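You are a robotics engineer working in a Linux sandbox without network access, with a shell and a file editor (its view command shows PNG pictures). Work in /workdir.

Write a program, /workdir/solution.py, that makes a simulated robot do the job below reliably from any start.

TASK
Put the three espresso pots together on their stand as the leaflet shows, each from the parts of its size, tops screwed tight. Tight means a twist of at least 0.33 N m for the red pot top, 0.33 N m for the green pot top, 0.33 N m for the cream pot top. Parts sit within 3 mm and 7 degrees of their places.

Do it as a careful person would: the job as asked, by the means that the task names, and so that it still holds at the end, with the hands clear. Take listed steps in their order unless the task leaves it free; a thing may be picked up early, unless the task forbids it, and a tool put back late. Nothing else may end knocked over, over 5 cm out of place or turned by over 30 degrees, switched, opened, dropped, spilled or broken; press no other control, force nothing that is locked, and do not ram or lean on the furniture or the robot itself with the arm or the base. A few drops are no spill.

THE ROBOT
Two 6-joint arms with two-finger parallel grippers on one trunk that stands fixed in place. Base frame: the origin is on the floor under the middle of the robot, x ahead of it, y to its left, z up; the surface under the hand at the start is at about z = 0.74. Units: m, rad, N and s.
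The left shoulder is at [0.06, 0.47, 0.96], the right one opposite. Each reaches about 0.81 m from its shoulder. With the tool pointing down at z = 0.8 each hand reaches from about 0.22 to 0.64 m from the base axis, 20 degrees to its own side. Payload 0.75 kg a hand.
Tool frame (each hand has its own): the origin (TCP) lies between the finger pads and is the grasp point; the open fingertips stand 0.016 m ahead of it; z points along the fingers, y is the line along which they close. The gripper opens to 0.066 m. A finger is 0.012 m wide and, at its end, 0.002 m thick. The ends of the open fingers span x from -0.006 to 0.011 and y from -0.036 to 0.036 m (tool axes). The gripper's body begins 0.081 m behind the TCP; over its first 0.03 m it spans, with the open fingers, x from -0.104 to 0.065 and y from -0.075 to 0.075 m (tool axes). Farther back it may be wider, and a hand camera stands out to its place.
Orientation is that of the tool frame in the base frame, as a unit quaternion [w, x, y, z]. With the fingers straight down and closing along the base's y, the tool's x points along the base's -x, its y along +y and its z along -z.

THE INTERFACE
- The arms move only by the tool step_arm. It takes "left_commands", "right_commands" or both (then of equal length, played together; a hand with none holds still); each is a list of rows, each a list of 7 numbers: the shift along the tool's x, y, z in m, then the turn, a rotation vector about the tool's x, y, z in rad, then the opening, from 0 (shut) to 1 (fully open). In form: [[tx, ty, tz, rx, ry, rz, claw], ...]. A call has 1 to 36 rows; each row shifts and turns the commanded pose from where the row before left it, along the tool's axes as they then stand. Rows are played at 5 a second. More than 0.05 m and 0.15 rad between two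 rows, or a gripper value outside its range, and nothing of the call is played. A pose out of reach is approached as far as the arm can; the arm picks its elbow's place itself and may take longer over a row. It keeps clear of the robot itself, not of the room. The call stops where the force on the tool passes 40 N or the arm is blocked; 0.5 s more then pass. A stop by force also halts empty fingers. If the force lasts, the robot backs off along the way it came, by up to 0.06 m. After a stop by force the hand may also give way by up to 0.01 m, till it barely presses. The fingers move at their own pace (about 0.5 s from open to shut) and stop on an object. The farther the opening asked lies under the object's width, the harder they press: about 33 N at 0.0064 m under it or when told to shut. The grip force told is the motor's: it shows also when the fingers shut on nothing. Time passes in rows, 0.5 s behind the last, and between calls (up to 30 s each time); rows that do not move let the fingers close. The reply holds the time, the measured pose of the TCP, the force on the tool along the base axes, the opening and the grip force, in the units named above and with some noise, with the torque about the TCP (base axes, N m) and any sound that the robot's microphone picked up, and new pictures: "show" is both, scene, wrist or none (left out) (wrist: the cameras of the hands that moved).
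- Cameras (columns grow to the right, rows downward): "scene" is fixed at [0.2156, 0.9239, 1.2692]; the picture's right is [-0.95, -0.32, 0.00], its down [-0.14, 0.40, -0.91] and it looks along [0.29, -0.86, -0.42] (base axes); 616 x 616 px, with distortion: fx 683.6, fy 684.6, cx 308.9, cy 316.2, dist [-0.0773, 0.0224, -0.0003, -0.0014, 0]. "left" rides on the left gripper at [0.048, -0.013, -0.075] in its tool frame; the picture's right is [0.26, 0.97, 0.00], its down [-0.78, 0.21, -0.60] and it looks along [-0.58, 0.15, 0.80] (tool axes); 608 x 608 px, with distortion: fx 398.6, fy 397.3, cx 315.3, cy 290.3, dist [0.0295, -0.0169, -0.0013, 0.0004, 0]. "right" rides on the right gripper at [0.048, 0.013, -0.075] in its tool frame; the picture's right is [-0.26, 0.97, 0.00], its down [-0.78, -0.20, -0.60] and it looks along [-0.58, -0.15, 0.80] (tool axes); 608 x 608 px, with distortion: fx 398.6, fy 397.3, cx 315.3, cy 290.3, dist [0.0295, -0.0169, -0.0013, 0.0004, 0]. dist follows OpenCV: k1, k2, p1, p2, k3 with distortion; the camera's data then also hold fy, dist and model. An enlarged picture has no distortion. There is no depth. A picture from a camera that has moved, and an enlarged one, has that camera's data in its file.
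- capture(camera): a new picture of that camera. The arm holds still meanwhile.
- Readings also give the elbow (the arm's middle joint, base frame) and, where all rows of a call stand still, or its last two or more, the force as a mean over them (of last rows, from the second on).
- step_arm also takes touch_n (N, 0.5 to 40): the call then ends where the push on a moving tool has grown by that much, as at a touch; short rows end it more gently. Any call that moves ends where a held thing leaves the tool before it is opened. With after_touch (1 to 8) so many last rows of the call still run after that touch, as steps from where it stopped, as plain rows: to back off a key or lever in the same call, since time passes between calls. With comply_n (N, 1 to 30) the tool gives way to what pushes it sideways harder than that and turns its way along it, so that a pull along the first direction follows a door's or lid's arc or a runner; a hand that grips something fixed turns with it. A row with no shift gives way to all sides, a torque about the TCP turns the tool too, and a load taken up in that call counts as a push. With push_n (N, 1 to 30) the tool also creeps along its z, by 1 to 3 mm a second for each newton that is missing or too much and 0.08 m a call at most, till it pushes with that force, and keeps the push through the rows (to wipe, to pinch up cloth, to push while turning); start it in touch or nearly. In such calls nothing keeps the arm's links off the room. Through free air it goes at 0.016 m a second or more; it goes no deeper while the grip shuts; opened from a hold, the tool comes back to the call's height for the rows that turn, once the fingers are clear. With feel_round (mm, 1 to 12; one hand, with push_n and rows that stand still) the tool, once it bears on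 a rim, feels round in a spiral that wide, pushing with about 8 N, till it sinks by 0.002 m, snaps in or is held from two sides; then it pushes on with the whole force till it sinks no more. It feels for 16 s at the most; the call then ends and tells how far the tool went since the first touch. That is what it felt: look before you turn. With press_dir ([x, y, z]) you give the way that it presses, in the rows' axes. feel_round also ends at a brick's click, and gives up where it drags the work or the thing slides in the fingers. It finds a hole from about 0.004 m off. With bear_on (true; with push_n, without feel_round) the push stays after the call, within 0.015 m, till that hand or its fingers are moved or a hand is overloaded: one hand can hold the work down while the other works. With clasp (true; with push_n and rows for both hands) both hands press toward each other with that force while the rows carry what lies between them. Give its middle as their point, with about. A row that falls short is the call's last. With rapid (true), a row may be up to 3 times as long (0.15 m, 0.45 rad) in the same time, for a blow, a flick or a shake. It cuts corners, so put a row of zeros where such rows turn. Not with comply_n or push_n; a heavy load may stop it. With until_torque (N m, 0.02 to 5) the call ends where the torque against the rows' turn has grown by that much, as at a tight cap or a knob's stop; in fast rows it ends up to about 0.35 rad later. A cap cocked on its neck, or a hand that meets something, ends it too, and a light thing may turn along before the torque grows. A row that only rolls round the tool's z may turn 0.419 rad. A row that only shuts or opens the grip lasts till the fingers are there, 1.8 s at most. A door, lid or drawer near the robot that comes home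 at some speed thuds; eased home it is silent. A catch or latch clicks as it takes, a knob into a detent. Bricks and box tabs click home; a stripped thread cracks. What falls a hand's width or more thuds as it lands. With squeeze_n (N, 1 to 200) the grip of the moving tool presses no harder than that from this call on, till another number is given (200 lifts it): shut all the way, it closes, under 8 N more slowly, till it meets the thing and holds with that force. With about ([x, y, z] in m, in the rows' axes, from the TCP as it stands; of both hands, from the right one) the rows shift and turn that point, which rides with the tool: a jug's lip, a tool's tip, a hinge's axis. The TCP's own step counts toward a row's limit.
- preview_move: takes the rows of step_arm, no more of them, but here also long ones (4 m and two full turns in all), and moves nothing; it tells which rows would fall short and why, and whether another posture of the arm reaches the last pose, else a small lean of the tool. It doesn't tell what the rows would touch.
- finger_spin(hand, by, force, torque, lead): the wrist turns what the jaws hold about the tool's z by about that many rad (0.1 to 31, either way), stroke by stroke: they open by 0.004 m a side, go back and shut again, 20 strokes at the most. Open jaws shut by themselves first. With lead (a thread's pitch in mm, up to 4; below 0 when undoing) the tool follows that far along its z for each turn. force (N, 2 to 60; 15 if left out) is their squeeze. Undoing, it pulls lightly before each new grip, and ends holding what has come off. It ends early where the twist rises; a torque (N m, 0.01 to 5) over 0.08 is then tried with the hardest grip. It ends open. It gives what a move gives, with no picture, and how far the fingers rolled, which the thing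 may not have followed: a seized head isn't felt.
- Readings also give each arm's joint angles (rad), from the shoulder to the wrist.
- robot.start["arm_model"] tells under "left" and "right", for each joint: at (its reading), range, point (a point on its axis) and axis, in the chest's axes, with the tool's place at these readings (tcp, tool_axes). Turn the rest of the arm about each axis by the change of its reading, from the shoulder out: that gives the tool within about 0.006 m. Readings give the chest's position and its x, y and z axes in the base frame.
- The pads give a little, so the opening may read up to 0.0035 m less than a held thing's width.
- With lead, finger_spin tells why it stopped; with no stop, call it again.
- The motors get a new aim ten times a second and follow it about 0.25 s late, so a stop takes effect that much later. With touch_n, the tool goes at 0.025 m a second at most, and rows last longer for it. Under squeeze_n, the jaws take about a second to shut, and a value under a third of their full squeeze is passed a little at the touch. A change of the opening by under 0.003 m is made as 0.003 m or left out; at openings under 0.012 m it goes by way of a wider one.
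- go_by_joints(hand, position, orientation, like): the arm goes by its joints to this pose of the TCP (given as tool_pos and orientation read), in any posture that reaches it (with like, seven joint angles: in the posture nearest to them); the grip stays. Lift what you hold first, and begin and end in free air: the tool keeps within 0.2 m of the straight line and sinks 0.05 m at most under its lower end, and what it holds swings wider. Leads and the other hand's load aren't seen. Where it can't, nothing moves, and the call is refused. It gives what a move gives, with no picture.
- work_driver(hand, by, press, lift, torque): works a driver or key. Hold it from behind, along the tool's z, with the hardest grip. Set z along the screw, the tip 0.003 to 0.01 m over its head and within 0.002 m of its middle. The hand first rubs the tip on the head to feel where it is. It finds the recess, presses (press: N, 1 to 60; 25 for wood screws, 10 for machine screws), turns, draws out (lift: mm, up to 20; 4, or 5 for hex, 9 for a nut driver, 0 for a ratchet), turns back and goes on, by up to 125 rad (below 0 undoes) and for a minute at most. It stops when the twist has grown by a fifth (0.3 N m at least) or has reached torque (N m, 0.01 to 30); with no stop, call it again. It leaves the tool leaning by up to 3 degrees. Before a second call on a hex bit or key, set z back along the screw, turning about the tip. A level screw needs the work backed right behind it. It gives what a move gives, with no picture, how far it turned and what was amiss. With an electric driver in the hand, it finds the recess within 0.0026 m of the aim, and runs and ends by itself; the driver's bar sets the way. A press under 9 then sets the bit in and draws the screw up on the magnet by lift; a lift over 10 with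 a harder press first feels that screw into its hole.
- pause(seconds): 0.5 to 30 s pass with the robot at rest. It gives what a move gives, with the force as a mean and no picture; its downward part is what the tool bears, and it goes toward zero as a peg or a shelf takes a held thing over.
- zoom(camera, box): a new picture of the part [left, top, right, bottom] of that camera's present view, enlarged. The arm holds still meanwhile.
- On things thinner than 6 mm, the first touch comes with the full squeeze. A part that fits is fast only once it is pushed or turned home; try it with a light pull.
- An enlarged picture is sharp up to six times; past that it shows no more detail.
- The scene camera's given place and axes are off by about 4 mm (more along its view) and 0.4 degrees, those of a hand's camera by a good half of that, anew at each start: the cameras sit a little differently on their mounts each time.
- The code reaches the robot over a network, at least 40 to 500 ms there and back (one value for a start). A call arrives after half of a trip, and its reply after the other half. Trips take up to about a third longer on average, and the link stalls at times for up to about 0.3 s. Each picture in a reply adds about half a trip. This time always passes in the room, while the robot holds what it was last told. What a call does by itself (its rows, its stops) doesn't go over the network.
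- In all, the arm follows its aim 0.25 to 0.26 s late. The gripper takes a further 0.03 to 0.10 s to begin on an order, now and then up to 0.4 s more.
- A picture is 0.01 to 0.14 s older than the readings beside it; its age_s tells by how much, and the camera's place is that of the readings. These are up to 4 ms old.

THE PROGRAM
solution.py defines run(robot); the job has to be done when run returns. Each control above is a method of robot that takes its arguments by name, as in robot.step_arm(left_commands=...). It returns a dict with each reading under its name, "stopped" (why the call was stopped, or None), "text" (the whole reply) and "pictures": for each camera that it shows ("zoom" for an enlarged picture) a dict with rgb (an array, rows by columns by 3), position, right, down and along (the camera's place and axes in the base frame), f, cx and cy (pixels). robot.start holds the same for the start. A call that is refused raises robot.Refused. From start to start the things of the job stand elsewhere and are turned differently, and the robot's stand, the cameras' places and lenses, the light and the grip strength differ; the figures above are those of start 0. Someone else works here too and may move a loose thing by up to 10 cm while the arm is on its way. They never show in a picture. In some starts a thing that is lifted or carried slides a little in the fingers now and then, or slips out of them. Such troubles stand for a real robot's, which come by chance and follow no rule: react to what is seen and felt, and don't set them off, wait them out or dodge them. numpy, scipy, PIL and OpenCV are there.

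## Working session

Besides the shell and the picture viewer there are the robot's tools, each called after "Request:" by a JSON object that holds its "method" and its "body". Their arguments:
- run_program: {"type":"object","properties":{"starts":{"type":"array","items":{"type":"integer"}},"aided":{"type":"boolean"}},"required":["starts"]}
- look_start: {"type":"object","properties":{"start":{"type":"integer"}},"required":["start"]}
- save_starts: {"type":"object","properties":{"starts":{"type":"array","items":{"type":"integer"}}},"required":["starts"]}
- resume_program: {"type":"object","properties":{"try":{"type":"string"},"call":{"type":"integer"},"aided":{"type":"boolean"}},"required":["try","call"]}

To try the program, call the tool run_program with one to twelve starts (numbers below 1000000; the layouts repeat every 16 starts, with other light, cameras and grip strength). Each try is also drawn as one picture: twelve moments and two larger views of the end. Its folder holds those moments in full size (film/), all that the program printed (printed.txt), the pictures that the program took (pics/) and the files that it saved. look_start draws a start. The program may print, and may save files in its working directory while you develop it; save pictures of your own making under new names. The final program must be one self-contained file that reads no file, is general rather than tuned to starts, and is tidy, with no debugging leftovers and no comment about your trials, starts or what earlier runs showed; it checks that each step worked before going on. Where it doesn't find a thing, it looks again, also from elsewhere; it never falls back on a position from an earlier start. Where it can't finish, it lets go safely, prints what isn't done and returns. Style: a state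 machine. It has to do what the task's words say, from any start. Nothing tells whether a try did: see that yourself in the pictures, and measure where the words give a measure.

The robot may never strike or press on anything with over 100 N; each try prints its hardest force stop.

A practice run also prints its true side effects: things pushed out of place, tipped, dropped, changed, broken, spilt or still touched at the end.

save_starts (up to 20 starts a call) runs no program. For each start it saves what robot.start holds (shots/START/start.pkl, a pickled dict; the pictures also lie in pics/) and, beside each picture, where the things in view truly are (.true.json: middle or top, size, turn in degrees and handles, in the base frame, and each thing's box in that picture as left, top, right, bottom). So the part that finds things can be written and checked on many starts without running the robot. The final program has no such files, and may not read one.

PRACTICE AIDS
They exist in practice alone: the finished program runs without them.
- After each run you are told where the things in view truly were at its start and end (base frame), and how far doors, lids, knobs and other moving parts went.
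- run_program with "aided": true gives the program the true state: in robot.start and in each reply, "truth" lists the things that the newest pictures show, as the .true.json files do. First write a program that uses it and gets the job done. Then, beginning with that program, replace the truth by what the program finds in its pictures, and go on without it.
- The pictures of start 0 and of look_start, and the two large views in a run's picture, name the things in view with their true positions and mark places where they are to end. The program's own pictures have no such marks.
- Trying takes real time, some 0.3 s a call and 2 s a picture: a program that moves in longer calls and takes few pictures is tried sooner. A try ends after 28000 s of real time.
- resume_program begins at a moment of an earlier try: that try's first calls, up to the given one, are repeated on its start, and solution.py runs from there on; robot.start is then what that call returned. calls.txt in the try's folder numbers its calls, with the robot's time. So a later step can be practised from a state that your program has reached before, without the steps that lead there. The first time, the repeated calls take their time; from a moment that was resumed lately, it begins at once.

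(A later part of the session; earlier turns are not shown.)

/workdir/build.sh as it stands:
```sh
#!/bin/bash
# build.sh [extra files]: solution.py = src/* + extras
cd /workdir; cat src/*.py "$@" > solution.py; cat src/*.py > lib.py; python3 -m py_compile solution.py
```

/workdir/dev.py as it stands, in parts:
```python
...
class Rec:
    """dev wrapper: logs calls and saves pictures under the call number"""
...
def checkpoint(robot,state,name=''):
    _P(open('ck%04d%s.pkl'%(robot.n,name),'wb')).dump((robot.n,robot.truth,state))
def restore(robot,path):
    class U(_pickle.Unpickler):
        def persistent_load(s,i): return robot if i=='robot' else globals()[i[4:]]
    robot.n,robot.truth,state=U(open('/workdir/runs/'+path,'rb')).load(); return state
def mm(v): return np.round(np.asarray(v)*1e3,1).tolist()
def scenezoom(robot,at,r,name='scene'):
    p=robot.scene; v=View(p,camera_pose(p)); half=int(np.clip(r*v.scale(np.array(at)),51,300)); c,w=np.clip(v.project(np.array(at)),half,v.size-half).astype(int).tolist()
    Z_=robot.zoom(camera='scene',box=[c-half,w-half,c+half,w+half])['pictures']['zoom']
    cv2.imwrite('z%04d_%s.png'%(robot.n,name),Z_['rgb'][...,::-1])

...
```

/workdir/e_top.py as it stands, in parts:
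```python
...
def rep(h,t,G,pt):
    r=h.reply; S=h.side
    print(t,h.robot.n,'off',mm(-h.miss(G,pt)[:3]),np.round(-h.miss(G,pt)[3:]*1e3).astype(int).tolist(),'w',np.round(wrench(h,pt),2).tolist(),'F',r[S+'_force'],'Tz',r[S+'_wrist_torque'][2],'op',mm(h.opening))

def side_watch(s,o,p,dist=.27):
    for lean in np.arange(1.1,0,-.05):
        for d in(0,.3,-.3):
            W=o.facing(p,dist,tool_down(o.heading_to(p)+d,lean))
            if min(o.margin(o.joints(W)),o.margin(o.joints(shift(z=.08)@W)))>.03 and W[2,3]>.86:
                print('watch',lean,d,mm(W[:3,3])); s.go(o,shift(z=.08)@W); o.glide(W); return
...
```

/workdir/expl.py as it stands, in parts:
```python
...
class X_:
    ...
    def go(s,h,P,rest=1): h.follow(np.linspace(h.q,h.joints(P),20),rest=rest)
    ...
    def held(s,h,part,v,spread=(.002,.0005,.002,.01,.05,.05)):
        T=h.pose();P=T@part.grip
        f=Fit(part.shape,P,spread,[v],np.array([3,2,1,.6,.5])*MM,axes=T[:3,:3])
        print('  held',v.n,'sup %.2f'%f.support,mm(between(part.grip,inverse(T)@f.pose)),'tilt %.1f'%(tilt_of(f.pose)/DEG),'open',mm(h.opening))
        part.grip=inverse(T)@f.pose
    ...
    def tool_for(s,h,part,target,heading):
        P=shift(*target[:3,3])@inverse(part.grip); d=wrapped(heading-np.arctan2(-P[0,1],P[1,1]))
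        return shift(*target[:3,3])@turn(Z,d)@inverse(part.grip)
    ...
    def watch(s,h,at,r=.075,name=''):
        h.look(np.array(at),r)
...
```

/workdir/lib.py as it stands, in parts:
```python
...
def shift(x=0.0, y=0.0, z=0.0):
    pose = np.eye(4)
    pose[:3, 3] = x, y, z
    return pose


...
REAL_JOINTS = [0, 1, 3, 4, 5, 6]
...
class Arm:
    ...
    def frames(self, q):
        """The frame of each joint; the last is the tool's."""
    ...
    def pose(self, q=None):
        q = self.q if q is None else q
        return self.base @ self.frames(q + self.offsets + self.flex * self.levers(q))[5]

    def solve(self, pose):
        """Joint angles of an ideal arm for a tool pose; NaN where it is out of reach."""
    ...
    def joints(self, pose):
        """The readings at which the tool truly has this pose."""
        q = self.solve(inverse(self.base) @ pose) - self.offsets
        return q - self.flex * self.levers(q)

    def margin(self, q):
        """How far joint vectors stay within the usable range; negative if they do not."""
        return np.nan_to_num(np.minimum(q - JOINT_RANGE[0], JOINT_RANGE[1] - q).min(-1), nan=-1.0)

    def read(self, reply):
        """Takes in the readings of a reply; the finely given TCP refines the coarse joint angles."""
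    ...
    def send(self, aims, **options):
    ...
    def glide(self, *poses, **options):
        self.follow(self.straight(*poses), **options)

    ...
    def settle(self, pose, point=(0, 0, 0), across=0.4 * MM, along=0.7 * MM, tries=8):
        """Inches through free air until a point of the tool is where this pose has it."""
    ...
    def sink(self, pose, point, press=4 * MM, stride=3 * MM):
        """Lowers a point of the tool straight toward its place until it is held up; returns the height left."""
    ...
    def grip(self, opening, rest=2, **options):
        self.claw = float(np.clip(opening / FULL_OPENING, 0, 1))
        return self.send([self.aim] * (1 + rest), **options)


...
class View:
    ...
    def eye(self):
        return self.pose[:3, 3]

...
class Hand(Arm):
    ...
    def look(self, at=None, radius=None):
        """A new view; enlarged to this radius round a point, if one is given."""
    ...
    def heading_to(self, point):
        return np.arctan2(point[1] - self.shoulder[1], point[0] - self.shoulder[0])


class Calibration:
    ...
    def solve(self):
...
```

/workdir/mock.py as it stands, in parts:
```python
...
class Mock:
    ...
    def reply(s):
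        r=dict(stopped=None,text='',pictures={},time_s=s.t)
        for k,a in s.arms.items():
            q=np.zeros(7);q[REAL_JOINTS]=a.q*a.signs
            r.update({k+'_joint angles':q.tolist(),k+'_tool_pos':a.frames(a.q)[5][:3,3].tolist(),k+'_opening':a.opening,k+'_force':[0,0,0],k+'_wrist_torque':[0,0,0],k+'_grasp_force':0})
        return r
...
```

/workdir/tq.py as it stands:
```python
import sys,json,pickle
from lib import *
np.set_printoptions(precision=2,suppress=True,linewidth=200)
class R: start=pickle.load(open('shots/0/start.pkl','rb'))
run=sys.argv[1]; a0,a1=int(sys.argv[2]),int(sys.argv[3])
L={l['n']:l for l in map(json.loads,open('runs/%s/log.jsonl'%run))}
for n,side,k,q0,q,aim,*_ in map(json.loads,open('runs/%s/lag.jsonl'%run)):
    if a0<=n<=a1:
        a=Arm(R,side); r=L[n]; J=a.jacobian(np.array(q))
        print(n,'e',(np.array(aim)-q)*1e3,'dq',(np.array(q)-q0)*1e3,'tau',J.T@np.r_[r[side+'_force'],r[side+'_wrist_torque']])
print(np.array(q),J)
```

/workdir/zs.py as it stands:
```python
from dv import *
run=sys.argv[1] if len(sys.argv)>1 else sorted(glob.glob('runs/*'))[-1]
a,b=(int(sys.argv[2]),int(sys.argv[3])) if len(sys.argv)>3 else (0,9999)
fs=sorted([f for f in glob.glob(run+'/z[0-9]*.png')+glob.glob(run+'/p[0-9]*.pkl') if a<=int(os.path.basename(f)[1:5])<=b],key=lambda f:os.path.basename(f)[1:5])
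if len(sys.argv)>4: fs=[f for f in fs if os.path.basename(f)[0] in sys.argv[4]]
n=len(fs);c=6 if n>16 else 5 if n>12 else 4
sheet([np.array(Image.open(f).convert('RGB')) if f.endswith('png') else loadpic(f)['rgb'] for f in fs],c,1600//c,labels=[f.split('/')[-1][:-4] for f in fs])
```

Request:
{"method": "resume_program", "body": {"try": "017_start0", "call": 354}}

```text
start 0: the program ran to its end; ended at 592 s after 83 calls; force stops 0; side effects: pot large top is still touched; picture: runs/029_start0/film.png
truly, at the start (base frame, m): pot stand middle [0.471, -0.042, 0.749], turned -71.0 degrees; small pot boiler middle [0.518, 0.223, 0.773], turned -152.0 degrees; small coffee basket middle [0.712, -0.334, 0.763], turned -54.0 degrees; small gasket middle [0.459, -0.348, 0.757], turned -91.0 degrees; small filter disc middle [0.377, -0.434, 0.757], turned -91.0 degrees; red pot lid middle [0.564, -0.542, 0.756], turned -92.0 degrees; medium pot boiler middle [0.761, 0.249, 0.769], turned 99.0 degrees; medium coffee basket middle [0.712, -0.418, 0.767], turned 77.0 degrees; medium gasket middle [0.457, -0.436, 0.757], turned -91.0 degrees; medium filter disc middle [0.38, -0.258, 0.757], turned -91.0 degrees; green pot lid middle [0.414, -0.554, 0.756], turned 140.0 degrees; large pot boiler middle [0.358, 0.27, 0.781], turned -4.0 degrees; large coffee basket middle [0.755, -0.571, 0.771], turned 111.0 degrees; large gasket middle [0.46, -0.26, 0.757], turned -91.0 degrees; large filter disc middle [0.379, -0.346, 0.757], turned -91.0 degrees; cream pot lid middle [0.541, -0.349, 0.764], turned -91.0 degrees
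truly, at the end (base frame, m): pot stand middle [0.471, -0.042, 0.749], turned -71.0 degrees; small pot boiler middle [0.395, 0.009, 0.777], turned -178.0 degrees; small gasket middle [0.396, 0.01, 0.805], turned -49.0 degrees; small filter disc middle [0.395, 0.009, 0.806], turned -77.0 degrees; red pot lid middle [0.564, -0.542, 0.756], turned -92.0 degrees; medium pot boiler middle [0.761, 0.249, 0.769], turned 99.0 degrees; medium coffee basket middle [0.712, -0.418, 0.767], turned 77.0 degrees; medium gasket middle [0.457, -0.436, 0.757], turned -91.0 degrees; medium filter disc middle [0.381, -0.258, 0.757], turned -91.0 degrees; green pot lid middle [0.414, -0.554, 0.756], turned 140.0 degrees; large pot boiler middle [0.524, -0.024, 0.785], turned -52.0 degrees; large gasket middle [0.524, -0.024, 0.821], turned -112.0 degrees; large filter disc middle [0.524, -0.025, 0.822], turned -123.0 degrees; cream pot lid middle [0.541, -0.349, 0.764], turned -91.0 degrees; red pot top middle [0.365, 0.392, 0.779], turned -179.0 degrees; green pot top middle [0.499, 0.347, 0.783], turned 89.0 degrees
top 0.3927000848978335 [381.1, 392.3, 750.0]
0 1 -0.5012773736209977 0.139143733400858
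gripped 373 off [0.7, 0.5, -0.6] [-2, -6, -7] w [0.16, -0.35, -0.84, -0.01, -0.24, 0.09] F [1.1, 0.3, 1.7] Tz -0.1 op 4.2
  held 374 sup 0.51 [1.7, -0.7, -1.6, -13.7, 10.7, -9.7] tilt 0.6 open 4.2
  held 378 sup 0.58 [-0.3, 0.1, -0.6, -9.3, -2.2, 1.0] tilt 0.9 open 4.2
  held 382 sup 0.59 [-0.2, 0.2, -0.0, -5.6, -2.3, -0.9] tilt 0.9 open 4.2
top 0.5146936289177965 [508.4, 336.2, 750.3]
0 -1 0.7293445673789627 0.3133982866043641
gripped 400 off [-0.4, -0.7, -0.6] [1, 2, -4] w [0.02, -0.01, 0.48, -0.02, 0.05, 0.0] F [-0.4, 2.3, 6.5] Tz -0.07 op 3.6
  held 401 sup 0.48 [-1.1, -1.8, -0.6, 43.2, -10.4, -0.5] tilt 2.0 open 3.6
  held 405 sup 0.47 [-0.6, -1.2, -0.1, 14.4, -4.0, -12.2] tilt 2.8 open 3.4
  held 409 sup 0.48 [-0.2, -0.4, -0.0, 4.3, -1.9, -3.4] tilt 3.4 open 3.4
top 0.4453336765601935 [619.4, 399.0, 750.7]
7 1 -0.5858581032936208 0.31471844651233005
gripped 428 off [-0.2, 0.2, -0.5] [3, 3, 8] w [0.46, 0.44, 0.14, -0.23, 0.08, -0.24] F [1.1, 0.0, 5.1] Tz -0.17 op 4.0
  held 429 sup 0.43 [-0.0, 0.0, -0.0, -6.8, -7.6, -3.1] tilt 0.3 open 4.0
  held 433 sup 0.47 [0.2, -0.4, -0.2, -1.6, 0.5, -10.8] tilt 0.6 open 4.0
  held 437 sup 0.47 [0.1, -0.2, -0.1, -3.6, -0.4, -8.1] tilt 0.6 open 4.0
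```

```bash
cd /workdir; python3 zs.py runs/029_start0
```

```text
(no output)
```

View /workdir/v/a.png

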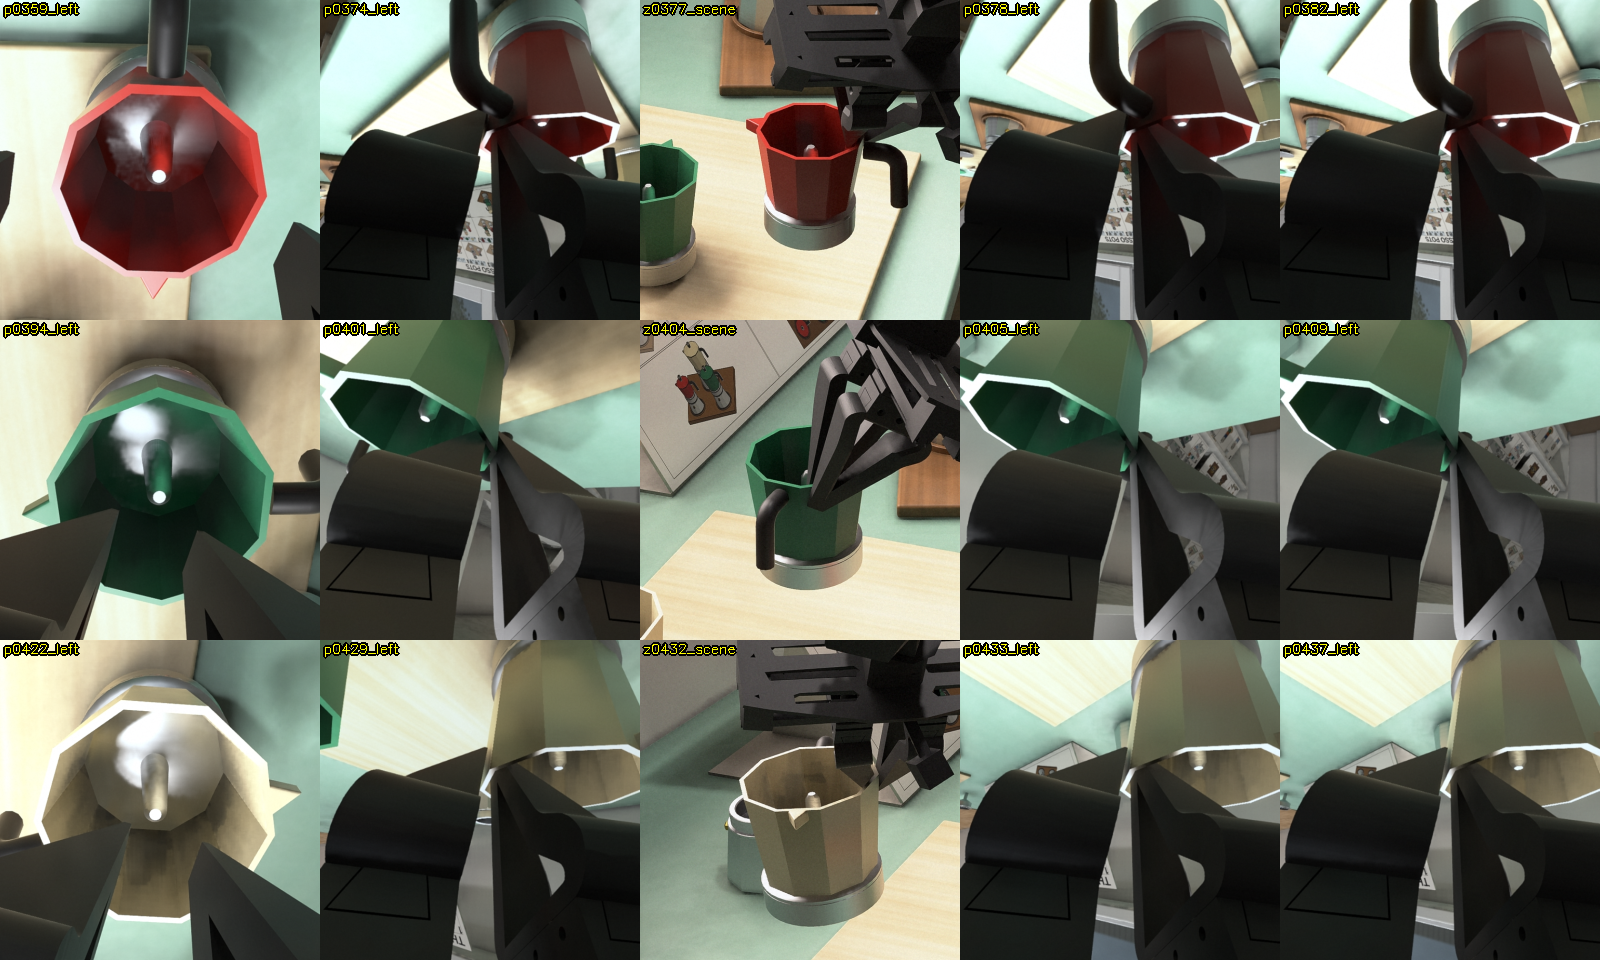

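```bash
cd /workdir; ls runs/029_start0/ck*; cat > exp.py <<'EOF'
def run(robot):
    robot=Rec(robot); s=restore(robot,'029_start0/ck0437.pkl'); robot.scene=s.scene
    P=s.parts; h,o=s.hands; k=2; b=P['top',k]; bo=P['boiler',k]; c=bo.pose[:3,3]; H=b.shape.height
    side_watch(s,o,c+[0,0,.08])
    seat=shift(*bo.pose[:3,3])@shift(z=bo.shape.height-.003)
    az=h.heading_to(c)
    G=max((s.tool_for(h,b,seat,az+d) for d in np.arange(-2,2,.05)),key=lambda G:min(h.margin(h.joints(shift(z=z)@G)) for z in(0,.06))); hd=np.arctan2(-G[0,1],G[1,1])
    print(h.joints(G))
    s.go(h,shift(z=.07)@G,0); h.glide(shift(z=.025)@G,speed=.4,rest=1)
    s.held(h,b,h.look(),(.002,.002,.002,.05,.05,.05)); s.watch(o,c+[0,0,.09],.1); scenezoom(robot,c+[0,0,.09],.08)
    G=s.tool_for(h,b,seat,hd); p2=b.grip[:3,3]
    h.glide(shift(z=.016)@G,speed=.3); print(h.settle(shift(z=.015)@G,p2,across=.0005,along=.002)); rep(h,'above',G,p2); s.watch(o,c+[0,0,.07],.05); scenezoom(robot,c+[0,0,.09],.08); checkpoint(robot,s)
    print('left',mm(h.sink(G,p2))); rep(h,'down',G,p2); s.watch(o,c+[0,0,.07],.05); checkpoint(robot,s)
    h.grip(.016,rest=1); s.watch(o,c+[0,0,.07],.05); h.glide(shift(z=.03)@G,speed=.3); s.watch(o,c+[0,0,.07],.1); checkpoint(robot,s)
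EOF
./build.sh dev.py expl.py e_top.py exp.py; python3 mock.py 029_start0 437 | cut -c1-200 | grep -v held
```

```text
runs/029_start0/ck0437.pkl
watch 1.05 0.3 [425.1, -169.0, 868.9]
[-0.8139  0.8577  0.8828 -0.1925  0.8849  0.6176]
True
above 445 off [-0.1, 0.2, 16.4] [0, 0, -1] w [0.0, 0.0, -0.0, 0.0, 0.0, -0.0] F [0, 0, 0] Tz 0 op 5.0
left -4.2
down 454 off [-0.3, -0.1, -4.2] [12, 7, -9] w [5.2, -5.33, 0.85, 1.43, 1.38, -0.04] F [0, 0, 0] Tz 0 op 5.0
```

Request:
{"method": "resume_program", "body": {"try": "029_start0", "call": 437}}

```text
start 0: the program ran to its end; ended at 617 s after 24 calls; force stops 0; side effects: none; picture: runs/030_start0/film.png
truly, at the start (base frame, m): pot stand middle [0.471, -0.042, 0.749], turned -71.0 degrees; small pot boiler middle [0.518, 0.223, 0.773], turned -152.0 degrees; small coffee basket middle [0.712, -0.334, 0.763], turned -54.0 degrees; small gasket middle [0.459, -0.348, 0.757], turned -91.0 degrees; small filter disc middle [0.377, -0.434, 0.757], turned -91.0 degrees; red pot lid middle [0.564, -0.542, 0.756], turned -92.0 degrees; medium pot boiler middle [0.761, 0.249, 0.769], turned 99.0 degrees; medium coffee basket middle [0.712, -0.418, 0.767], turned 77.0 degrees; medium gasket middle [0.457, -0.436, 0.757], turned -91.0 degrees; medium filter disc middle [0.38, -0.258, 0.757], turned -91.0 degrees; green pot lid middle [0.414, -0.554, 0.756], turned 140.0 degrees; large pot boiler middle [0.358, 0.27, 0.781], turned -4.0 degrees; large coffee basket middle [0.755, -0.571, 0.771], turned 111.0 degrees; large gasket middle [0.46, -0.26, 0.757], turned -91.0 degrees; large filter disc middle [0.379, -0.346, 0.757], turned -91.0 degrees; cream pot lid middle [0.541, -0.349, 0.764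], turned -91.0 degrees
truly, at the end (base frame, m): pot stand middle [0.471, -0.042, 0.749], turned -71.0 degrees; small pot boiler middle [0.395, 0.009, 0.777], turned -178.0 degrees; small coffee basket middle [0.396, 0.01, 0.783], turned -4.0 degrees; small gasket middle [0.396, 0.01, 0.805], turned -49.0 degrees; small filter disc middle [0.395, 0.009, 0.806], turned -77.0 degrees; red pot lid middle [0.564, -0.542, 0.756], turned -92.0 degrees; medium pot boiler middle [0.761, 0.249, 0.769], turned 99.0 degrees; medium coffee basket middle [0.712, -0.418, 0.767], turned 77.0 degrees; medium gasket middle [0.457, -0.436, 0.757], turned -91.0 degrees; medium filter disc middle [0.381, -0.258, 0.757], turned -91.0 degrees; green pot lid middle [0.414, -0.554, 0.756], turned 140.0 degrees; large pot boiler middle [0.523, -0.025, 0.785], turned -52.0 degrees; large gasket middle [0.523, -0.025, 0.821], turned -120.0 degrees; large filter disc middle [0.524, -0.024, 0.822], turned -130.0 degrees; cream pot lid middle [0.541, -0.349, 0.764], turned -91.0 degrees; red pot top middle [0.365, 0.392, 0.779], turned -179.0 degrees
watch 1.05 0.3 [425.1, -169.0, 868.9]
[-0.8139  0.8577  0.8828 -0.1925  0.8849  0.6176]
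  held 442 sup 0.50 [-0.1, -0.1, -0.2, -0.9, -4.0, -0.8] tilt 0.2 open 4.0
False
above 453 off [-0.5, 1.0, 10.3] [-4, 12, 3] w [0.0, 0.0, -0.0, 0.0, 0.0, -0.0] F [-12.2, 12.7, -1.5] Tz -0.09 op 4.0
left 13.0
down 456 off [2.1, -1.9, 13.0] [-1, -10, -32] w [-17.34, 18.31, -6.16, -5.09, -4.81, -0.06] F [-14.1, 14.5, -1.2] Tz 0.04 op 4.0
```

```bash
cd /workdir; python3 zs.py
```

```text
(no output)
```

View /workdir/v/a.png

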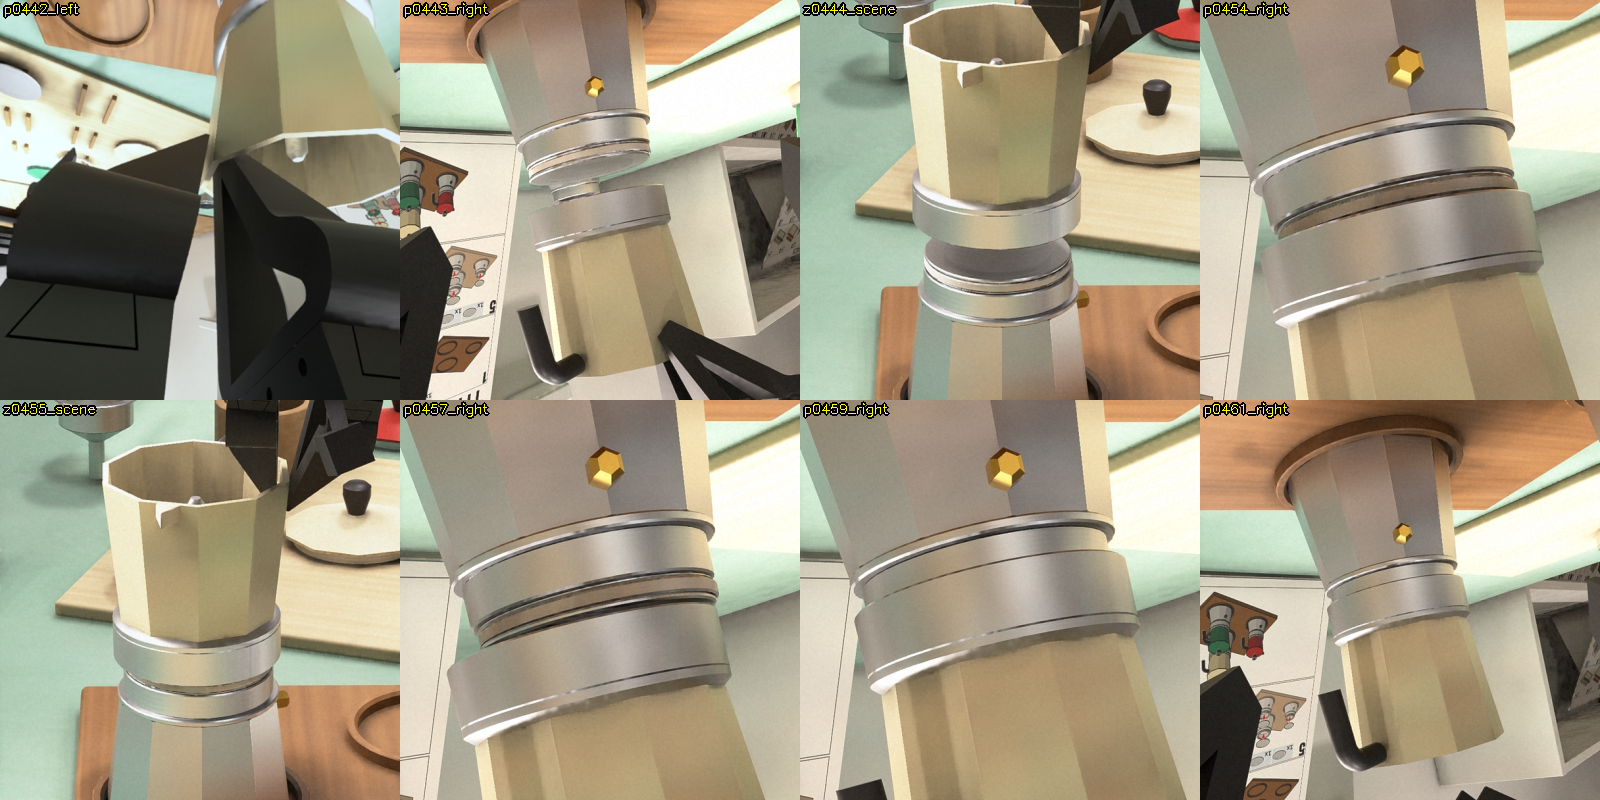

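```bash
cd /workdir; cat runs/030_start0/inch.txt; python3 tq.py 030_start0 438 461 | cut -c1-170
```

```text
446 want [-0.5, -0.5, 0.2] got [0.1, 0.1, -0.5] dq [0.0, 0.0, 0.0, -2.9, 0.0, 0.0] [3.1, -1.4, 4.1]
447 want [-0.6, -0.6, 0.8] got [-0.3, 0.1, -0.5] dq [0.0, 0.0, 0.0, -3.4, 0.0, 0.0] [-4.1, 3.8, 1.4]
448 want [-0.3, -0.7, 1.3] got [-2.2, -0.8, -2.7] dq [0.0, 0.0, 0.0, -3.9, 0.0, 8.6] [-11.8, 12.5, -0.4]
449 want [1.9, 0.1, 4.0] got [1.2, 0.2, 0.3] dq [0.0, 0.0, 0.0, 7.6, -5.4, 0.0] [-7.8, 7.7, 0.4]
450 want [0.7, -0.0, 3.7] got [2.4, -1.2, 0.8] dq [0.0, 0.0, 0.0, 0.0, 0.0, 14.4] [4.7, -5.0, 3.4]
451 want [-1.7, 1.1, 2.9] got [-0.6, 1.4, -0.8] dq [0.0, 0.0, 0.0, 0.0, 9.4, -18.2] [-10.7, 11.2, -1.4]
452 want [-1.2, -0.3, 3.7] got [-3.2, 0.6, -1.4] dq [0.0, 0.0, 0.0, -5.2, 0.0, -10.6] [-16.4, 15.7, -2.4]
453 want [2.0, -0.9, 5.2] got [1.5, 0.1, 0.5] dq [0.0, 0.0, -15.6, 5.7, 0.0, 0.0] [-12.2, 12.7, -1.5]
456 want [0.5, -1.0, -3.0] got [2.6, -2.9, 2.7] dq [0.0, 5.4, 0.0, -8.0, 0.0, 46.9] [-14.1, 14.5, -1.2]
438 e [ 11.23   1.45  -7.31   8.55 -13.28   6.3 ] dq [  480.63   500.96   129.26  1825.37  -954.97 -2183.  ] tau [-0.8  -2.65 -2.1   0.45  0.57 -0.04]
439 e [10.86  2.07 -2.23 20.06 -0.93 -4.86] dq [   0.85  220.62   39.73  376.2   110.68 -442.  ] tau [-0.24 -2.19 -1.77  0.3   0.47 -0.05]
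440 e [ -3.53   0.42 -17.9   -0.51 -11.3   -3.12] dq [-771.72  439.17 -893.79  356.06  314.43 -655.  ] tau [-0.58  3.19  5.92  0.07  4.69 -0.02]
441 e [ -1.58  -8.37   9.85 -12.75 -24.58  12.49] dq [  -2.64   19.65  114.2    -6.88 -138.13   18.  ] tau [ 0.69 -2.46 -2.01  0.11 -0.69  0.03]
445 e [ -0.74  -6.23  -1.16  -3.42 -12.34   7.37] dq [  3.76   5.19  32.94 -18.82 -40.17  17.  ] tau [-0.36 -2.75 -2.04 -0.17 -0.57  0.01]
446 e [ -0.84  -7.22  -0.87  -6.33 -12.49   5.37] dq [ 0.1   0.98 -0.29 -0.01  0.15  2.  ] tau [ 0.88 -2.49 -1.89  0.06 -0.57 -0.01]
447 e [ -0.64  -7.17  -2.33  -9.7  -12.01   5.37] dq [-0.2  -0.05  1.46 -0.07 -0.48  0.  ] tau [-0.44 -0.4   0.83 -0.09  1.06 -0.01]
448 e [ -0.49 -12.28   0.82  -4.59 -17.76   7.  ] dq [-0.15  5.12 -3.15 -8.99  5.75  7.  ] tau [-0.5   1.3   3.8   0.16  3.05  0.02]
449 e [ -0.42 -12.33   0.76  -0.98 -20.16   7.  ] dq [-0.07  0.05  0.06  3.99 -2.96  0.  ] tau [-0.66  0.81  2.58 -0.13  2.32 -0.06]
450 e [ -0.66 -12.24  -0.88  -1.02 -10.86   2.37] dq [ 0.24 -0.09  1.64  0.04 -9.3  19.  ] tau [ 0.15 -2.25 -2.39 -0.12 -1.11 -0.02]
451 e [  0.07 -12.42  -1.06  -7.86  -4.58  -0.78] dq [ -0.73   0.18   0.17   6.84   3.11 -15.  ] tau [-0.48  1.43  3.41  0.04  2.41  0.02]
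452 e [ -2.23 -13.32   0.44  -0.2  -15.66  -5.42] dq [  2.3    0.9   -1.5  -12.89  11.09  -6.  ] tau [-1.41  2.6   5.41  0.11  3.87  0.1 ]
453 e [ -2.51 -13.48 -14.78   1.48 -11.26  -0.42] dq [ 0.29  0.16 -0.34  4.05 -4.4  -5.  ] tau [-0.69  2.41  4.68  0.03  3.59 -0.03]
456 e [ -2.09 -11.33  -4.88  -2.43 -11.69   4.44] dq [-0.42  3.24 -9.9  -4.11  0.43 42.  ] tau [-0.75  1.87  4.6   0.13  3.53  0.  ]
458 e [ -2.46 -11.77  -4.42   0.5   -8.06   2.44] dq [ 0.36  0.45 -0.46 -2.93 -3.64  2.  ] tau [-0.24 -0.78  0.51  0.03  0.97  0.03]
460 e [ -3.09 -55.34  -8.15   0.61  -2.68  -8.55] dq [ -7.09 -22.22 -35.1   27.96  43.43 -51.  ] tau [-0.01  4.26  2.19  0.09  0.1  -0.04]
[-0.82  0.84  0.8  -0.18  0.97  0.6 ] [[ 0.5  -0.02 -0.13  0.12 -0.13  0.  ]
 [ 0.43  0.02  0.14  0.11  0.11 -0.  ]
 [-0.   -0.66 -0.4  -0.03 -0.1   0.  ]
 [ 0.    0.73  0.73  0.68  0.71  0.24]
 [ 0.    0.68  0.68 -0.73  0.68 -0.47]
 [ 1.    0.    0.   -0.07 -0.17 -0.85]]
```

```bash
cd /workdir; ls runs/030_start0/ck*; cat > exp.py <<'EOF'
def run(robot):
    robot=Rec(robot); s=restore(robot,'030_start0/ck0461.pkl'); robot.scene=s.scene
    h,o=s.hands
    T=h.pose(); h.glide(shift(z=.04)@T,speed=.5); h.glide(shift(z=.02)@T,speed=.3)
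    q0=h.q.copy(); p0=np.array(h.reply['left_tool_pos']); r0=np.array(h.reply['left_joint angles'])
    def show(t):
        r=h.reply; print(t,'t %.1f'%r['time_s'],'p',mm(np.array(r['left_tool_pos'])-p0),'raw',np.round((np.array(r['left_joint angles'])-r0)[REAL_JOINTS]*h.signs*1e3).astype(int).tolist(),'F',r['left_force'])
    for k in range(4): h.read(robot.pause(seconds=.5)); show('pause')
    for k in range(6): h.send([h.aim]); show('zero')
    for j,d in((3,.015),(3,-.015),(2,-.015),(2,.015),(4,.012),(4,-.012),(0,.006),(0,-.006)):
        h.send([h.aim+np.eye(6)[j]*d]); show('step %d %+.0f'%(j,d*1e3))
        h.read(robot.pause(seconds=.7)); show('   pause')
        h.send([h.aim]); show('   zero')
EOF
./build.sh dev.py expl.py e_top.py exp.py; python3 mock.py 030_start0 461 | tail -1
```

```text
runs/030_start0/ck0455.pkl
runs/030_start0/ck0457.pkl
runs/030_start0/ck0461.pkl
   zero t 5.8 p [0.0, 0.0, 0.0] raw [0, 0, 0, 0, 0, 0] F [0, 0, 0]
```

Request:
{"method": "resume_program", "body": {"try": "030_start0", "call": 461}}

```text
start 0: the program ran to its end; ended at 656 s after 36 calls; force stops 0; side effects: none; picture: runs/031_start0/film.png
truly, at the start (base frame, m): pot stand middle [0.471, -0.042, 0.749], turned -71.0 degrees; small pot boiler middle [0.518, 0.223, 0.773], turned -152.0 degrees; small coffee basket middle [0.712, -0.334, 0.763], turned -54.0 degrees; small gasket middle [0.459, -0.348, 0.757], turned -91.0 degrees; small filter disc middle [0.377, -0.434, 0.757], turned -91.0 degrees; red pot lid middle [0.564, -0.542, 0.756], turned -92.0 degrees; medium pot boiler middle [0.761, 0.249, 0.769], turned 99.0 degrees; medium coffee basket middle [0.712, -0.418, 0.767], turned 77.0 degrees; medium gasket middle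 [0.457, -0.436, 0.757], turned -91.0 degrees; medium filter disc middle [0.38, -0.258, 0.757], turned -91.0 degrees; green pot lid middle [0.414, -0.554, 0.756], turned 140.0 degrees; large pot boiler middle [0.358, 0.27, 0.781], turned -4.0 degrees; large coffee basket middle [0.755, -0.571, 0.771], turned 111.0 degrees; large gasket middle [0.46, -0.26, 0.757], turned -91.0 degrees; large filter disc middle [0.379, -0.346, 0.757], turned -91.0 degrees; cream pot lid middle [0.541, -0.349, 0.764], turned -91.0 degrees
truly, at the end (base frame, m): pot stand middle [0.471, -0.042, 0.749], turned -71.0 degrees; small pot boiler middle [0.395, 0.009, 0.777], turned -178.0 degrees; small coffee basket middle [0.396, 0.01, 0.783], turned -4.0 degrees; small gasket middle [0.396, 0.01, 0.805], turned -49.0 degrees; small filter disc middle [0.395, 0.009, 0.806], turned -77.0 degrees; red pot lid middle [0.564, -0.542, 0.756], turned -92.0 degrees; medium pot boiler middle [0.761, 0.249, 0.769], turned 99.0 degrees; medium coffee basket middle [0.712, -0.418, 0.767], turned 77.0 degrees; medium gasket middle [0.457, -0.436, 0.757], turned -91.0 degrees; medium filter disc middle [0.381, -0.258, 0.757], turned -91.0 degrees; green pot lid middle [0.414, -0.554, 0.756], turned 140.0 degrees; large pot boiler middle [0.523, -0.025, 0.785], turned -52.0 degrees; cream pot lid middle [0.541, -0.349, 0.764], turned -91.0 degrees; red pot top middle [0.365, 0.392, 0.779], turned -179.0 degrees; green pot top middle [0.499, 0.347, 0.783], turned 89.0 degrees; cream pot top middle [0.523, -0.034, 0.854], turned -91.0 degrees
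 625.7 p [-0.2, 0.1, 1.3] raw [0, -3, 4, 0, -3, -2] F [15.2, -16.2, 1.2]
zero t 626.6 p [-0.2, 0.1, 1.5] raw [0, -3, 4, 0, -3, -2] F [14.9, -15.4, 0.9]
zero t 627.5 p [-0.2, 0.2, 1.8] raw [0, -5, 4, 0, -3, -2] F [15.1, -14.6, 0.2]
zero t 628.3 p [-0.2, 0.2, 2.1] raw [0, -5, 4, 0, -3, -2] F [13.5, -14.1, 1.1]
zero t 629.2 p [-0.2, 0.2, 2.3] raw [0, -5, 4, 0, -3, -2] F [14.0, -13.6, 0.8]
zero t 630.0 p [0.1, 0.4, 2.5] raw [0, -7, 6, 0, -3, -2] F [12.6, -13.7, 0.7]
step 3 +15 t 631.1 p [0.6, 1.2, -0.5] raw [0, -7, 18, 7, -16, 1] F [17.2, -18.6, 2.2]
   pause t 632.5 p [0.7, 1.3, 0.0] raw [0, -8, 18, 7, -16, 1] F [12.2, -13.8, 0.5]
   zero t 633.4 p [1.0, 1.2, 0.2] raw [0, -8, 18, 7, -16, 1] F [12.0, -12.9, -0.7]
step 3 -15 t 634.2 p [0.8, 1.2, 0.5] raw [0, -8, 16, 7, -14, 1] F [0.6, -0.3, -5.7]
   pause t 635.6 p [0.5, 1.2, 1.4] raw [0, -10, 16, 7, -14, 1] F [0.7, -1.5, -4.9]
   zero t 636.5 p [0.5, 1.1, 1.8] raw [0, -10, 16, 7, -12, 1] F [2.0, -1.7, -4.0]
step 2 -15 t 637.4 p [-0.3, -0.3, 2.5] raw [0, -10, 14, -3, -12, 0] F [0.7, 0.0, -4.2]
   pause t 638.8 p [-0.3, -0.4, 3.4] raw [0, -10, 13, -3, -14, 0] F [1.4, -1.8, -3.8]
   zero t 639.7 p [-0.2, -0.8, 4.3] raw [0, -12, 13, -3, -14, 0] F [2.2, -2.0, -4.1]
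step 2 +15 t 640.6 p [0.7, -0.7, 4.7] raw [0, -12, 13, 0, -17, 1] F [8.8, -9.3, -0.5]
   pause t 642.0 p [0.8, -0.7, 5.2] raw [0, -12, 11, 0, -17, 1] F [0.3, -1.6, -2.3]
   zero t 642.9 p [0.8, -0.4, 5.8] raw [0, -12, 11, 0, -17, 1] F [2.0, -2.2, -2.9]
step 4 +12 t 643.8 p [-0.6, 0.9, 3.0] raw [0, -14, 18, -3, -12, 1] F [10.1, -11.5, -0.9]
   pause t 645.1 p [-0.6, 1.0, 3.3] raw [1, -14, 18, -3, -10, 1] F [9.2, -11.3, -0.5]
   zero t 646.0 p [-0.6, 1.1, 3.4] raw [1, -15, 20, -3, -10, 1] F [9.5, -10.4, -1.0]
step 4 -12 t 646.8 p [-0.1, 0.7, 4.0] raw [1, -15, 20, -3, -16, 1] F [15.4, -16.2, 2.4]
   pause t 648.3 p [0.0, 0.6, 3.8] raw [1, -17, 21, -3, -19, 1] F [16.5, -16.6, 3.7]
   zero t 649.2 p [0.0, 0.7, 3.9] raw [1, -17, 23, -3, -19, 1] F [15.4, -16.1, 3.0]
step 0 +6 t 650.1 p [2.0, 2.3, 4.2] raw [5, -15, 21, -3, -19, 5] F [-1.9, 2.2, -5.3]
   pause t 651.5 p [2.4, 2.6, 4.9] raw [5, -17, 21, -3, -17, 5] F [-0.3, 0.3, -3.1]
   zero t 652.3 p [2.5, 2.6, 5.2] raw [5, -17, 20, -3, -17, 5] F [0.8, -0.2, -2.7]
step 0 -6 t 653.2 p [2.4, 2.5, 5.5] raw [5, -17, 20, -3, -17, 3] F [-3.1, 3.7, -5.6]
   pause t 654.6 p [2.4, 2.2, 6.2] raw [5, -17, 20, -3, -17, 3] F [-1.4, 1.8, -4.6]
   zero t 655.4 p [2.4, 2.2, 6.5] raw [5, -17, 20, -3, -17, 3] F [-1.5, 2.8, -3.9]
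```

```bash
cd /workdir; head -14 runs/031_start0/printed.txt
```

```text
pause t 621.3 p [0.0, 0.1, 0.0] raw [0, -1, 0, 0, -2, -2] F [19.1, -20.9, 2.8]
pause t 622.5 p [-0.1, 0.1, 0.3] raw [0, -1, 2, 0, -2, -2] F [18.8, -19.4, 2.1]
pause t 623.6 p [-0.1, 0.2, 0.5] raw [0, -1, 2, 0, -2, -2] F [17.2, -17.5, 1.2]
pause t 624.8 p [-0.1, 0.1, 1.0] raw [0, -3, 4, 0, -2, -2] F [16.8, -17.2, 1.9]
zero t 625.7 p [-0.2, 0.1, 1.3] raw [0, -3, 4, 0, -3, -2] F [15.2, -16.2, 1.2]
zero t 626.6 p [-0.2, 0.1, 1.5] raw [0, -3, 4, 0, -3, -2] F [14.9, -15.4, 0.9]
zero t 627.5 p [-0.2, 0.2, 1.8] raw [0, -5, 4, 0, -3, -2] F [15.1, -14.6, 0.2]
zero t 628.3 p [-0.2, 0.2, 2.1] raw [0, -5, 4, 0, -3, -2] F [13.5, -14.1, 1.1]
zero t 629.2 p [-0.2, 0.2, 2.3] raw [0, -5, 4, 0, -3, -2] F [14.0, -13.6, 0.8]
zero t 630.0 p [0.1, 0.4, 2.5] raw [0, -7, 6, 0, -3, -2] F [12.6, -13.7, 0.7]
step 3 +15 t 631.1 p [0.6, 1.2, -0.5] raw [0, -7, 18, 7, -16, 1] F [17.2, -18.6, 2.2]
   pause t 632.5 p [0.7, 1.3, 0.0] raw [0, -8, 18, 7, -16, 1] F [12.2, -13.8, 0.5]
   zero t 633.4 p [1.0, 1.2, 0.2] raw [0, -8, 18, 7, -16, 1] F [12.0, -12.9, -0.7]
step 3 -15 t 634.2 p [0.8, 1.2, 0.5] raw [0, -8, 16, 7, -14, 1] F [0.6, -0.3, -5.7]
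```

```bash
cd /workdir; cat > exp.py <<'EOF'
def run(robot):
    robot=Rec(robot); s=restore(robot,'030_start0/ck0461.pkl'); robot.scene=s.scene
    h,o=s.hands
    T=h.pose(); h.glide(shift(z=.04)@T,speed=.5); h.glide(shift(z=.02)@T,speed=.3)
    h.read(robot.pause(seconds=20))
    q0=h.q.copy(); p0=np.array(h.reply['left_tool_pos']); r0=np.array(h.reply['left_joint angles'])
    def show(t):
        r=h.reply; print(t,'aim',np.round(h.frames(h.aim)[5][:3,3]*1e3,2).tolist(),'p',mm(np.array(r['left_tool_pos'])-p0),'raw',np.round((np.array(r['left_joint angles'])-r0)[REAL_JOINTS]*h.signs*1e3).astype(int).tolist(),'F',r['left_force'])
    for k in range(30):
        h.send([h.solve(shift(x=.0001)@h.frames(h.aim)[5])]); show('x')
    for k in range(12):
        h.send([h.aim+np.eye(6)[5]*.001]); show('q6')
EOF
./build.sh dev.py expl.py e_top.py exp.py; python3 mock.py 030_start0 461 | tail -1
```

```text
q6 aim [495.12, -34.73, 998.22] p [3.0, -0.0, -0.1] raw [4, 13, -24, -1, 11, 14] F [0, 0, 0]
```

Request:
{"method": "resume_program", "body": {"try": "030_start0", "call": 461}}

```text
start 0: the program ran to its end; ended at 678 s after 45 calls; force stops 0; side effects: none; picture: runs/032_start0/film.png
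truly, at the start (base frame, m): pot stand middle [0.471, -0.042, 0.749], turned -71.0 degrees; small pot boiler middle [0.518, 0.223, 0.773], turned -152.0 degrees; small coffee basket middle [0.712, -0.334, 0.763], turned -54.0 degrees; small gasket middle [0.459, -0.348, 0.757], turned -91.0 degrees; small filter disc middle [0.377, -0.434, 0.757], turned -91.0 degrees; red pot lid middle [0.564, -0.542, 0.756], turned -92.0 degrees; medium pot boiler middle [0.761, 0.249, 0.769], turned 99.0 degrees; medium coffee basket middle [0.712, -0.418, 0.767], turned 77.0 degrees; medium gasket middle [0.457, -0.436, 0.757], turned -91.0 degrees; medium filter disc middle [0.38, -0.258, 0.757], turned -91.0 degrees; green pot lid middle [0.414, -0.554, 0.756], turned 140.0 degrees; large pot boiler middle [0.358, 0.27, 0.781], turned -4.0 degrees; large coffee basket middle [0.755, -0.571, 0.771], turned 111.0 degrees; large gasket middle [0.46, -0.26, 0.757], turned -91.0 degrees; large filter disc middle [0.379, -0.346, 0.757], turned -91.0 degrees; cream pot lid middle [0.541, -0.349, 0.764], turned -91.0 degrees
truly, at the end (base frame, m): pot stand middle [0.471, -0.042, 0.749], turned -71.0 degrees; small pot boiler middle [0.395, 0.009, 0.777], turned -178.0 degrees; small coffee basket middle [0.396, 0.01, 0.783], turned -4.0 degrees; small gasket middle [0.396, 0.01, 0.805], turned -49.0 degrees; small filter disc middle [0.395, 0.009, 0.806], turned -77.0 degrees; red pot lid middle [0.564, -0.542, 0.756], turned -92.0 degrees; medium pot boiler middle [0.761, 0.249, 0.769], turned 99.0 degrees; medium coffee basket middle [0.712, -0.418, 0.767], turned 77.0 degrees; medium gasket middle [0.457, -0.436, 0.757], turned -91.0 degrees; medium filter disc middle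 [0.381, -0.258, 0.757], turned -91.0 degrees; green pot lid middle [0.414, -0.554, 0.756], turned 140.0 degrees; large pot boiler middle [0.523, -0.025, 0.785], turned -52.0 degrees; cream pot lid middle [0.541, -0.349, 0.764], turned -91.0 degrees; red pot top middle [0.365, 0.392, 0.779], turned -179.0 degrees; green pot top middle [0.499, 0.347, 0.783], turned 89.0 degrees; cream pot top middle [0.523, -0.034, 0.854], turned -91.0 degrees
 -3.7]
x aim [497.47, -33.89, 990.32] p [1.7, 0.3, 4.3] raw [3, -3, -6, 0, 0, 2] F [3.8, -4.9, 0.0]
x aim [497.57, -33.89, 990.32] p [1.7, 0.3, 4.4] raw [3, -3, -6, 0, 0, 2] F [3.0, -5.9, 0.2]
x aim [497.67, -33.89, 990.32] p [1.8, 0.4, 4.5] raw [3, -5, -6, -1, 0, 2] F [4.3, -4.7, -0.4]
x aim [497.77, -33.89, 990.32] p [1.8, 0.4, 4.7] raw [3, -5, -6, -1, 0, 2] F [4.2, -4.3, 0.0]
x aim [497.87, -33.89, 990.32] p [2.0, 0.6, 4.8] raw [3, -5, -6, -1, 0, 2] F [-0.1, -1.3, -1.0]
x aim [497.97, -33.89, 990.32] p [2.4, 0.7, 5.1] raw [5, -3, -7, -1, 1, 2] F [-6.6, 5.9, -4.5]
x aim [498.07, -33.89, 990.32] p [3.0, 0.4, 6.2] raw [5, -3, -11, -1, 1, 2] F [-9.8, 10.0, -4.6]
x aim [498.17, -33.89, 990.32] p [2.9, 0.5, 6.4] raw [5, -5, -9, -1, 1, 3] F [4.5, -4.3, -0.5]
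x aim [498.27, -33.89, 990.32] p [2.9, 0.5, 6.5] raw [5, -5, -9, -1, 1, 3] F [3.6, -5.4, -0.9]
x aim [498.37, -33.89, 990.32] p [2.9, 0.5, 6.5] raw [5, -5, -9, -1, 1, 3] F [4.4, -4.3, 0.3]
x aim [498.47, -33.89, 990.32] p [2.9, 0.5, 6.6] raw [5, -5, -9, -1, 1, 3] F [4.5, -4.9, -0.2]
x aim [498.57, -33.89, 990.32] p [2.9, 0.5, 6.7] raw [5, -5, -9, -1, 1, 3] F [4.7, -3.8, -0.2]
x aim [498.67, -33.89, 990.32] p [2.8, 0.5, 6.7] raw [5, -5, -9, -1, 1, 3] F [2.8, -4.6, 0.0]
x aim [498.77, -33.89, 990.32] p [2.6, 0.8, 6.8] raw [5, -5, -9, -1, 1, 3] F [2.7, -4.8, -0.4]
q6 aim [498.77, -33.89, 990.32] p [2.6, 0.7, 7.0] raw [5, -5, -9, -1, 1, 3] F [-5.4, 6.0, -3.0]
q6 aim [498.77, -33.89, 990.32] p [2.7, 0.6, 7.2] raw [5, -5, -11, -1, 1, 3] F [-0.7, 0.3, -1.4]
q6 aim [498.77, -33.89, 990.32] p [2.6, 0.3, 9.0] raw [5, -5, -14, -3, 3, 10] F [0.4, -0.9, 0.2]
q6 aim [498.77, -33.89, 990.32] p [2.6, 0.4, 8.9] raw [5, -7, -14, -3, 3, 10] F [8.8, -9.2, 2.6]
q6 aim [498.77, -33.89, 990.32] p [2.6, 0.4, 8.9] raw [5, -7, -13, -3, 3, 10] F [8.7, -8.2, 3.8]
q6 aim [498.77, -33.89, 990.32] p [2.6, 0.4, 8.8] raw [5, -7, -13, -3, 3, 10] F [7.3, -7.9, 2.4]
q6 aim [498.77, -33.89, 990.32] p [2.6, 0.5, 8.7] raw [5, -7, -13, -3, 3, 10] F [6.8, -7.0, 2.0]
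q6 aim [498.77, -33.89, 990.32] p [2.6, 0.5, 8.7] raw [5, -7, -13, -3, 3, 10] F [6.9, -6.4, 3.3]
q6 aim [498.77, -33.89, 990.32] p [2.6, 0.5, 8.7] raw [5, -7, -13, -3, 1, 10] F [5.6, -5.8, 1.8]
q6 aim [498.77, -33.89, 990.32] p [2.4, 0.2, 8.7] raw [5, -7, -13, -5, 1, 21] F [3.1, -4.3, 1.3]
q6 aim [498.77, -33.89, 990.32] p [2.7, 0.4, 8.8] raw [5, -7, -13, -5, 3, 23] F [-4.3, 5.1, -2.1]
q6 aim [498.77, -33.89, 990.32] p [3.3, 0.0, 9.8] raw [5, -5, -18, -5, 3, 23] F [-12.0, 12.6, -6.3]
```

```bash
cd /workdir; head -22 runs/032_start0/printed.txt
```

```text
x aim [495.87, -33.89, 990.32] p [0.0, 0.0, 0.2] raw [0, 0, 0, 0, 0, 0] F [7.2, -8.4, -0.7]
x aim [495.97, -33.89, 990.32] p [0.1, -0.1, 0.5] raw [0, 0, -2, 0, 1, 0] F [-2.8, 2.8, -4.8]
x aim [496.07, -33.89, 990.32] p [0.3, -0.3, 0.9] raw [0, -1, -2, 0, 1, 0] F [-2.3, 1.2, -3.4]
x aim [496.17, -33.89, 990.32] p [0.4, -0.4, 1.3] raw [0, -1, -4, 0, 1, 0] F [-2.2, 1.6, -2.9]
x aim [496.27, -33.89, 990.32] p [0.4, -0.3, 1.6] raw [0, -1, -4, 0, 1, 0] F [-0.4, 0.5, -1.8]
x aim [496.37, -33.89, 990.32] p [0.5, -0.4, 1.9] raw [0, -1, -4, 0, 1, 0] F [-0.3, 0.1, -2.7]
x aim [496.47, -33.89, 990.32] p [0.3, -0.4, 2.2] raw [0, -1, -4, 0, 1, 0] F [-0.4, -0.1, -2.5]
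x aim [496.57, -33.89, 990.32] p [0.3, -0.4, 2.4] raw [0, -1, -4, 0, 1, 0] F [2.5, -2.7, -1.7]
x aim [496.67, -33.89, 990.32] p [0.3, -0.3, 2.5] raw [0, -3, -4, 0, 0, 0] F [9.2, -10.0, 1.0]
x aim [496.77, -33.89, 990.32] p [0.4, -0.4, 2.7] raw [0, -3, -4, 0, 1, 0] F [-1.0, -0.1, -1.2]
x aim [496.87, -33.89, 990.32] p [0.5, -0.2, 2.9] raw [0, -3, -4, 0, 0, 0] F [10.5, -11.6, 2.3]
x aim [496.97, -33.89, 990.32] p [0.8, 0.0, 3.0] raw [1, -3, -4, 0, 0, 0] F [4.6, -5.3, -0.1]
x aim [497.07, -33.89, 990.32] p [0.9, -0.1, 3.2] raw [1, -3, -6, 0, 1, 0] F [-7.3, 6.6, -3.7]
x aim [497.17, -33.89, 990.32] p [1.1, -0.1, 3.7] raw [1, -3, -6, 0, 0, 2] F [2.8, -4.0, -0.4]
x aim [497.27, -33.89, 990.32] p [1.5, 0.1, 3.9] raw [1, -3, -6, 0, 0, 0] F [-2.8, 2.3, -3.3]
x aim [497.37, -33.89, 990.32] p [1.6, 0.2, 4.2] raw [3, -3, -6, 0, 0, 2] F [-3.0, 0.3, -3.7]
x aim [497.47, -33.89, 990.32] p [1.7, 0.3, 4.3] raw [3, -3, -6, 0, 0, 2] F [3.8, -4.9, 0.0]
x aim [497.57, -33.89, 990.32] p [1.7, 0.3, 4.4] raw [3, -3, -6, 0, 0, 2] F [3.0, -5.9, 0.2]
x aim [497.67, -33.89, 990.32] p [1.8, 0.4, 4.5] raw [3, -5, -6, -1, 0, 2] F [4.3, -4.7, -0.4]
x aim [497.77, -33.89, 990.32] p [1.8, 0.4, 4.7] raw [3, -5, -6, -1, 0, 2] F [4.2, -4.3, 0.0]
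x aim [497.87, -33.89, 990.32] p [2.0, 0.6, 4.8] raw [3, -5, -6, -1, 0, 2] F [-0.1, -1.3, -1.0]
x aim [497.97, -33.89, 990.32] p [2.4, 0.7, 5.1] raw [5, -3, -7, -1, 1, 2] F [-6.6, 5.9, -4.5]
```

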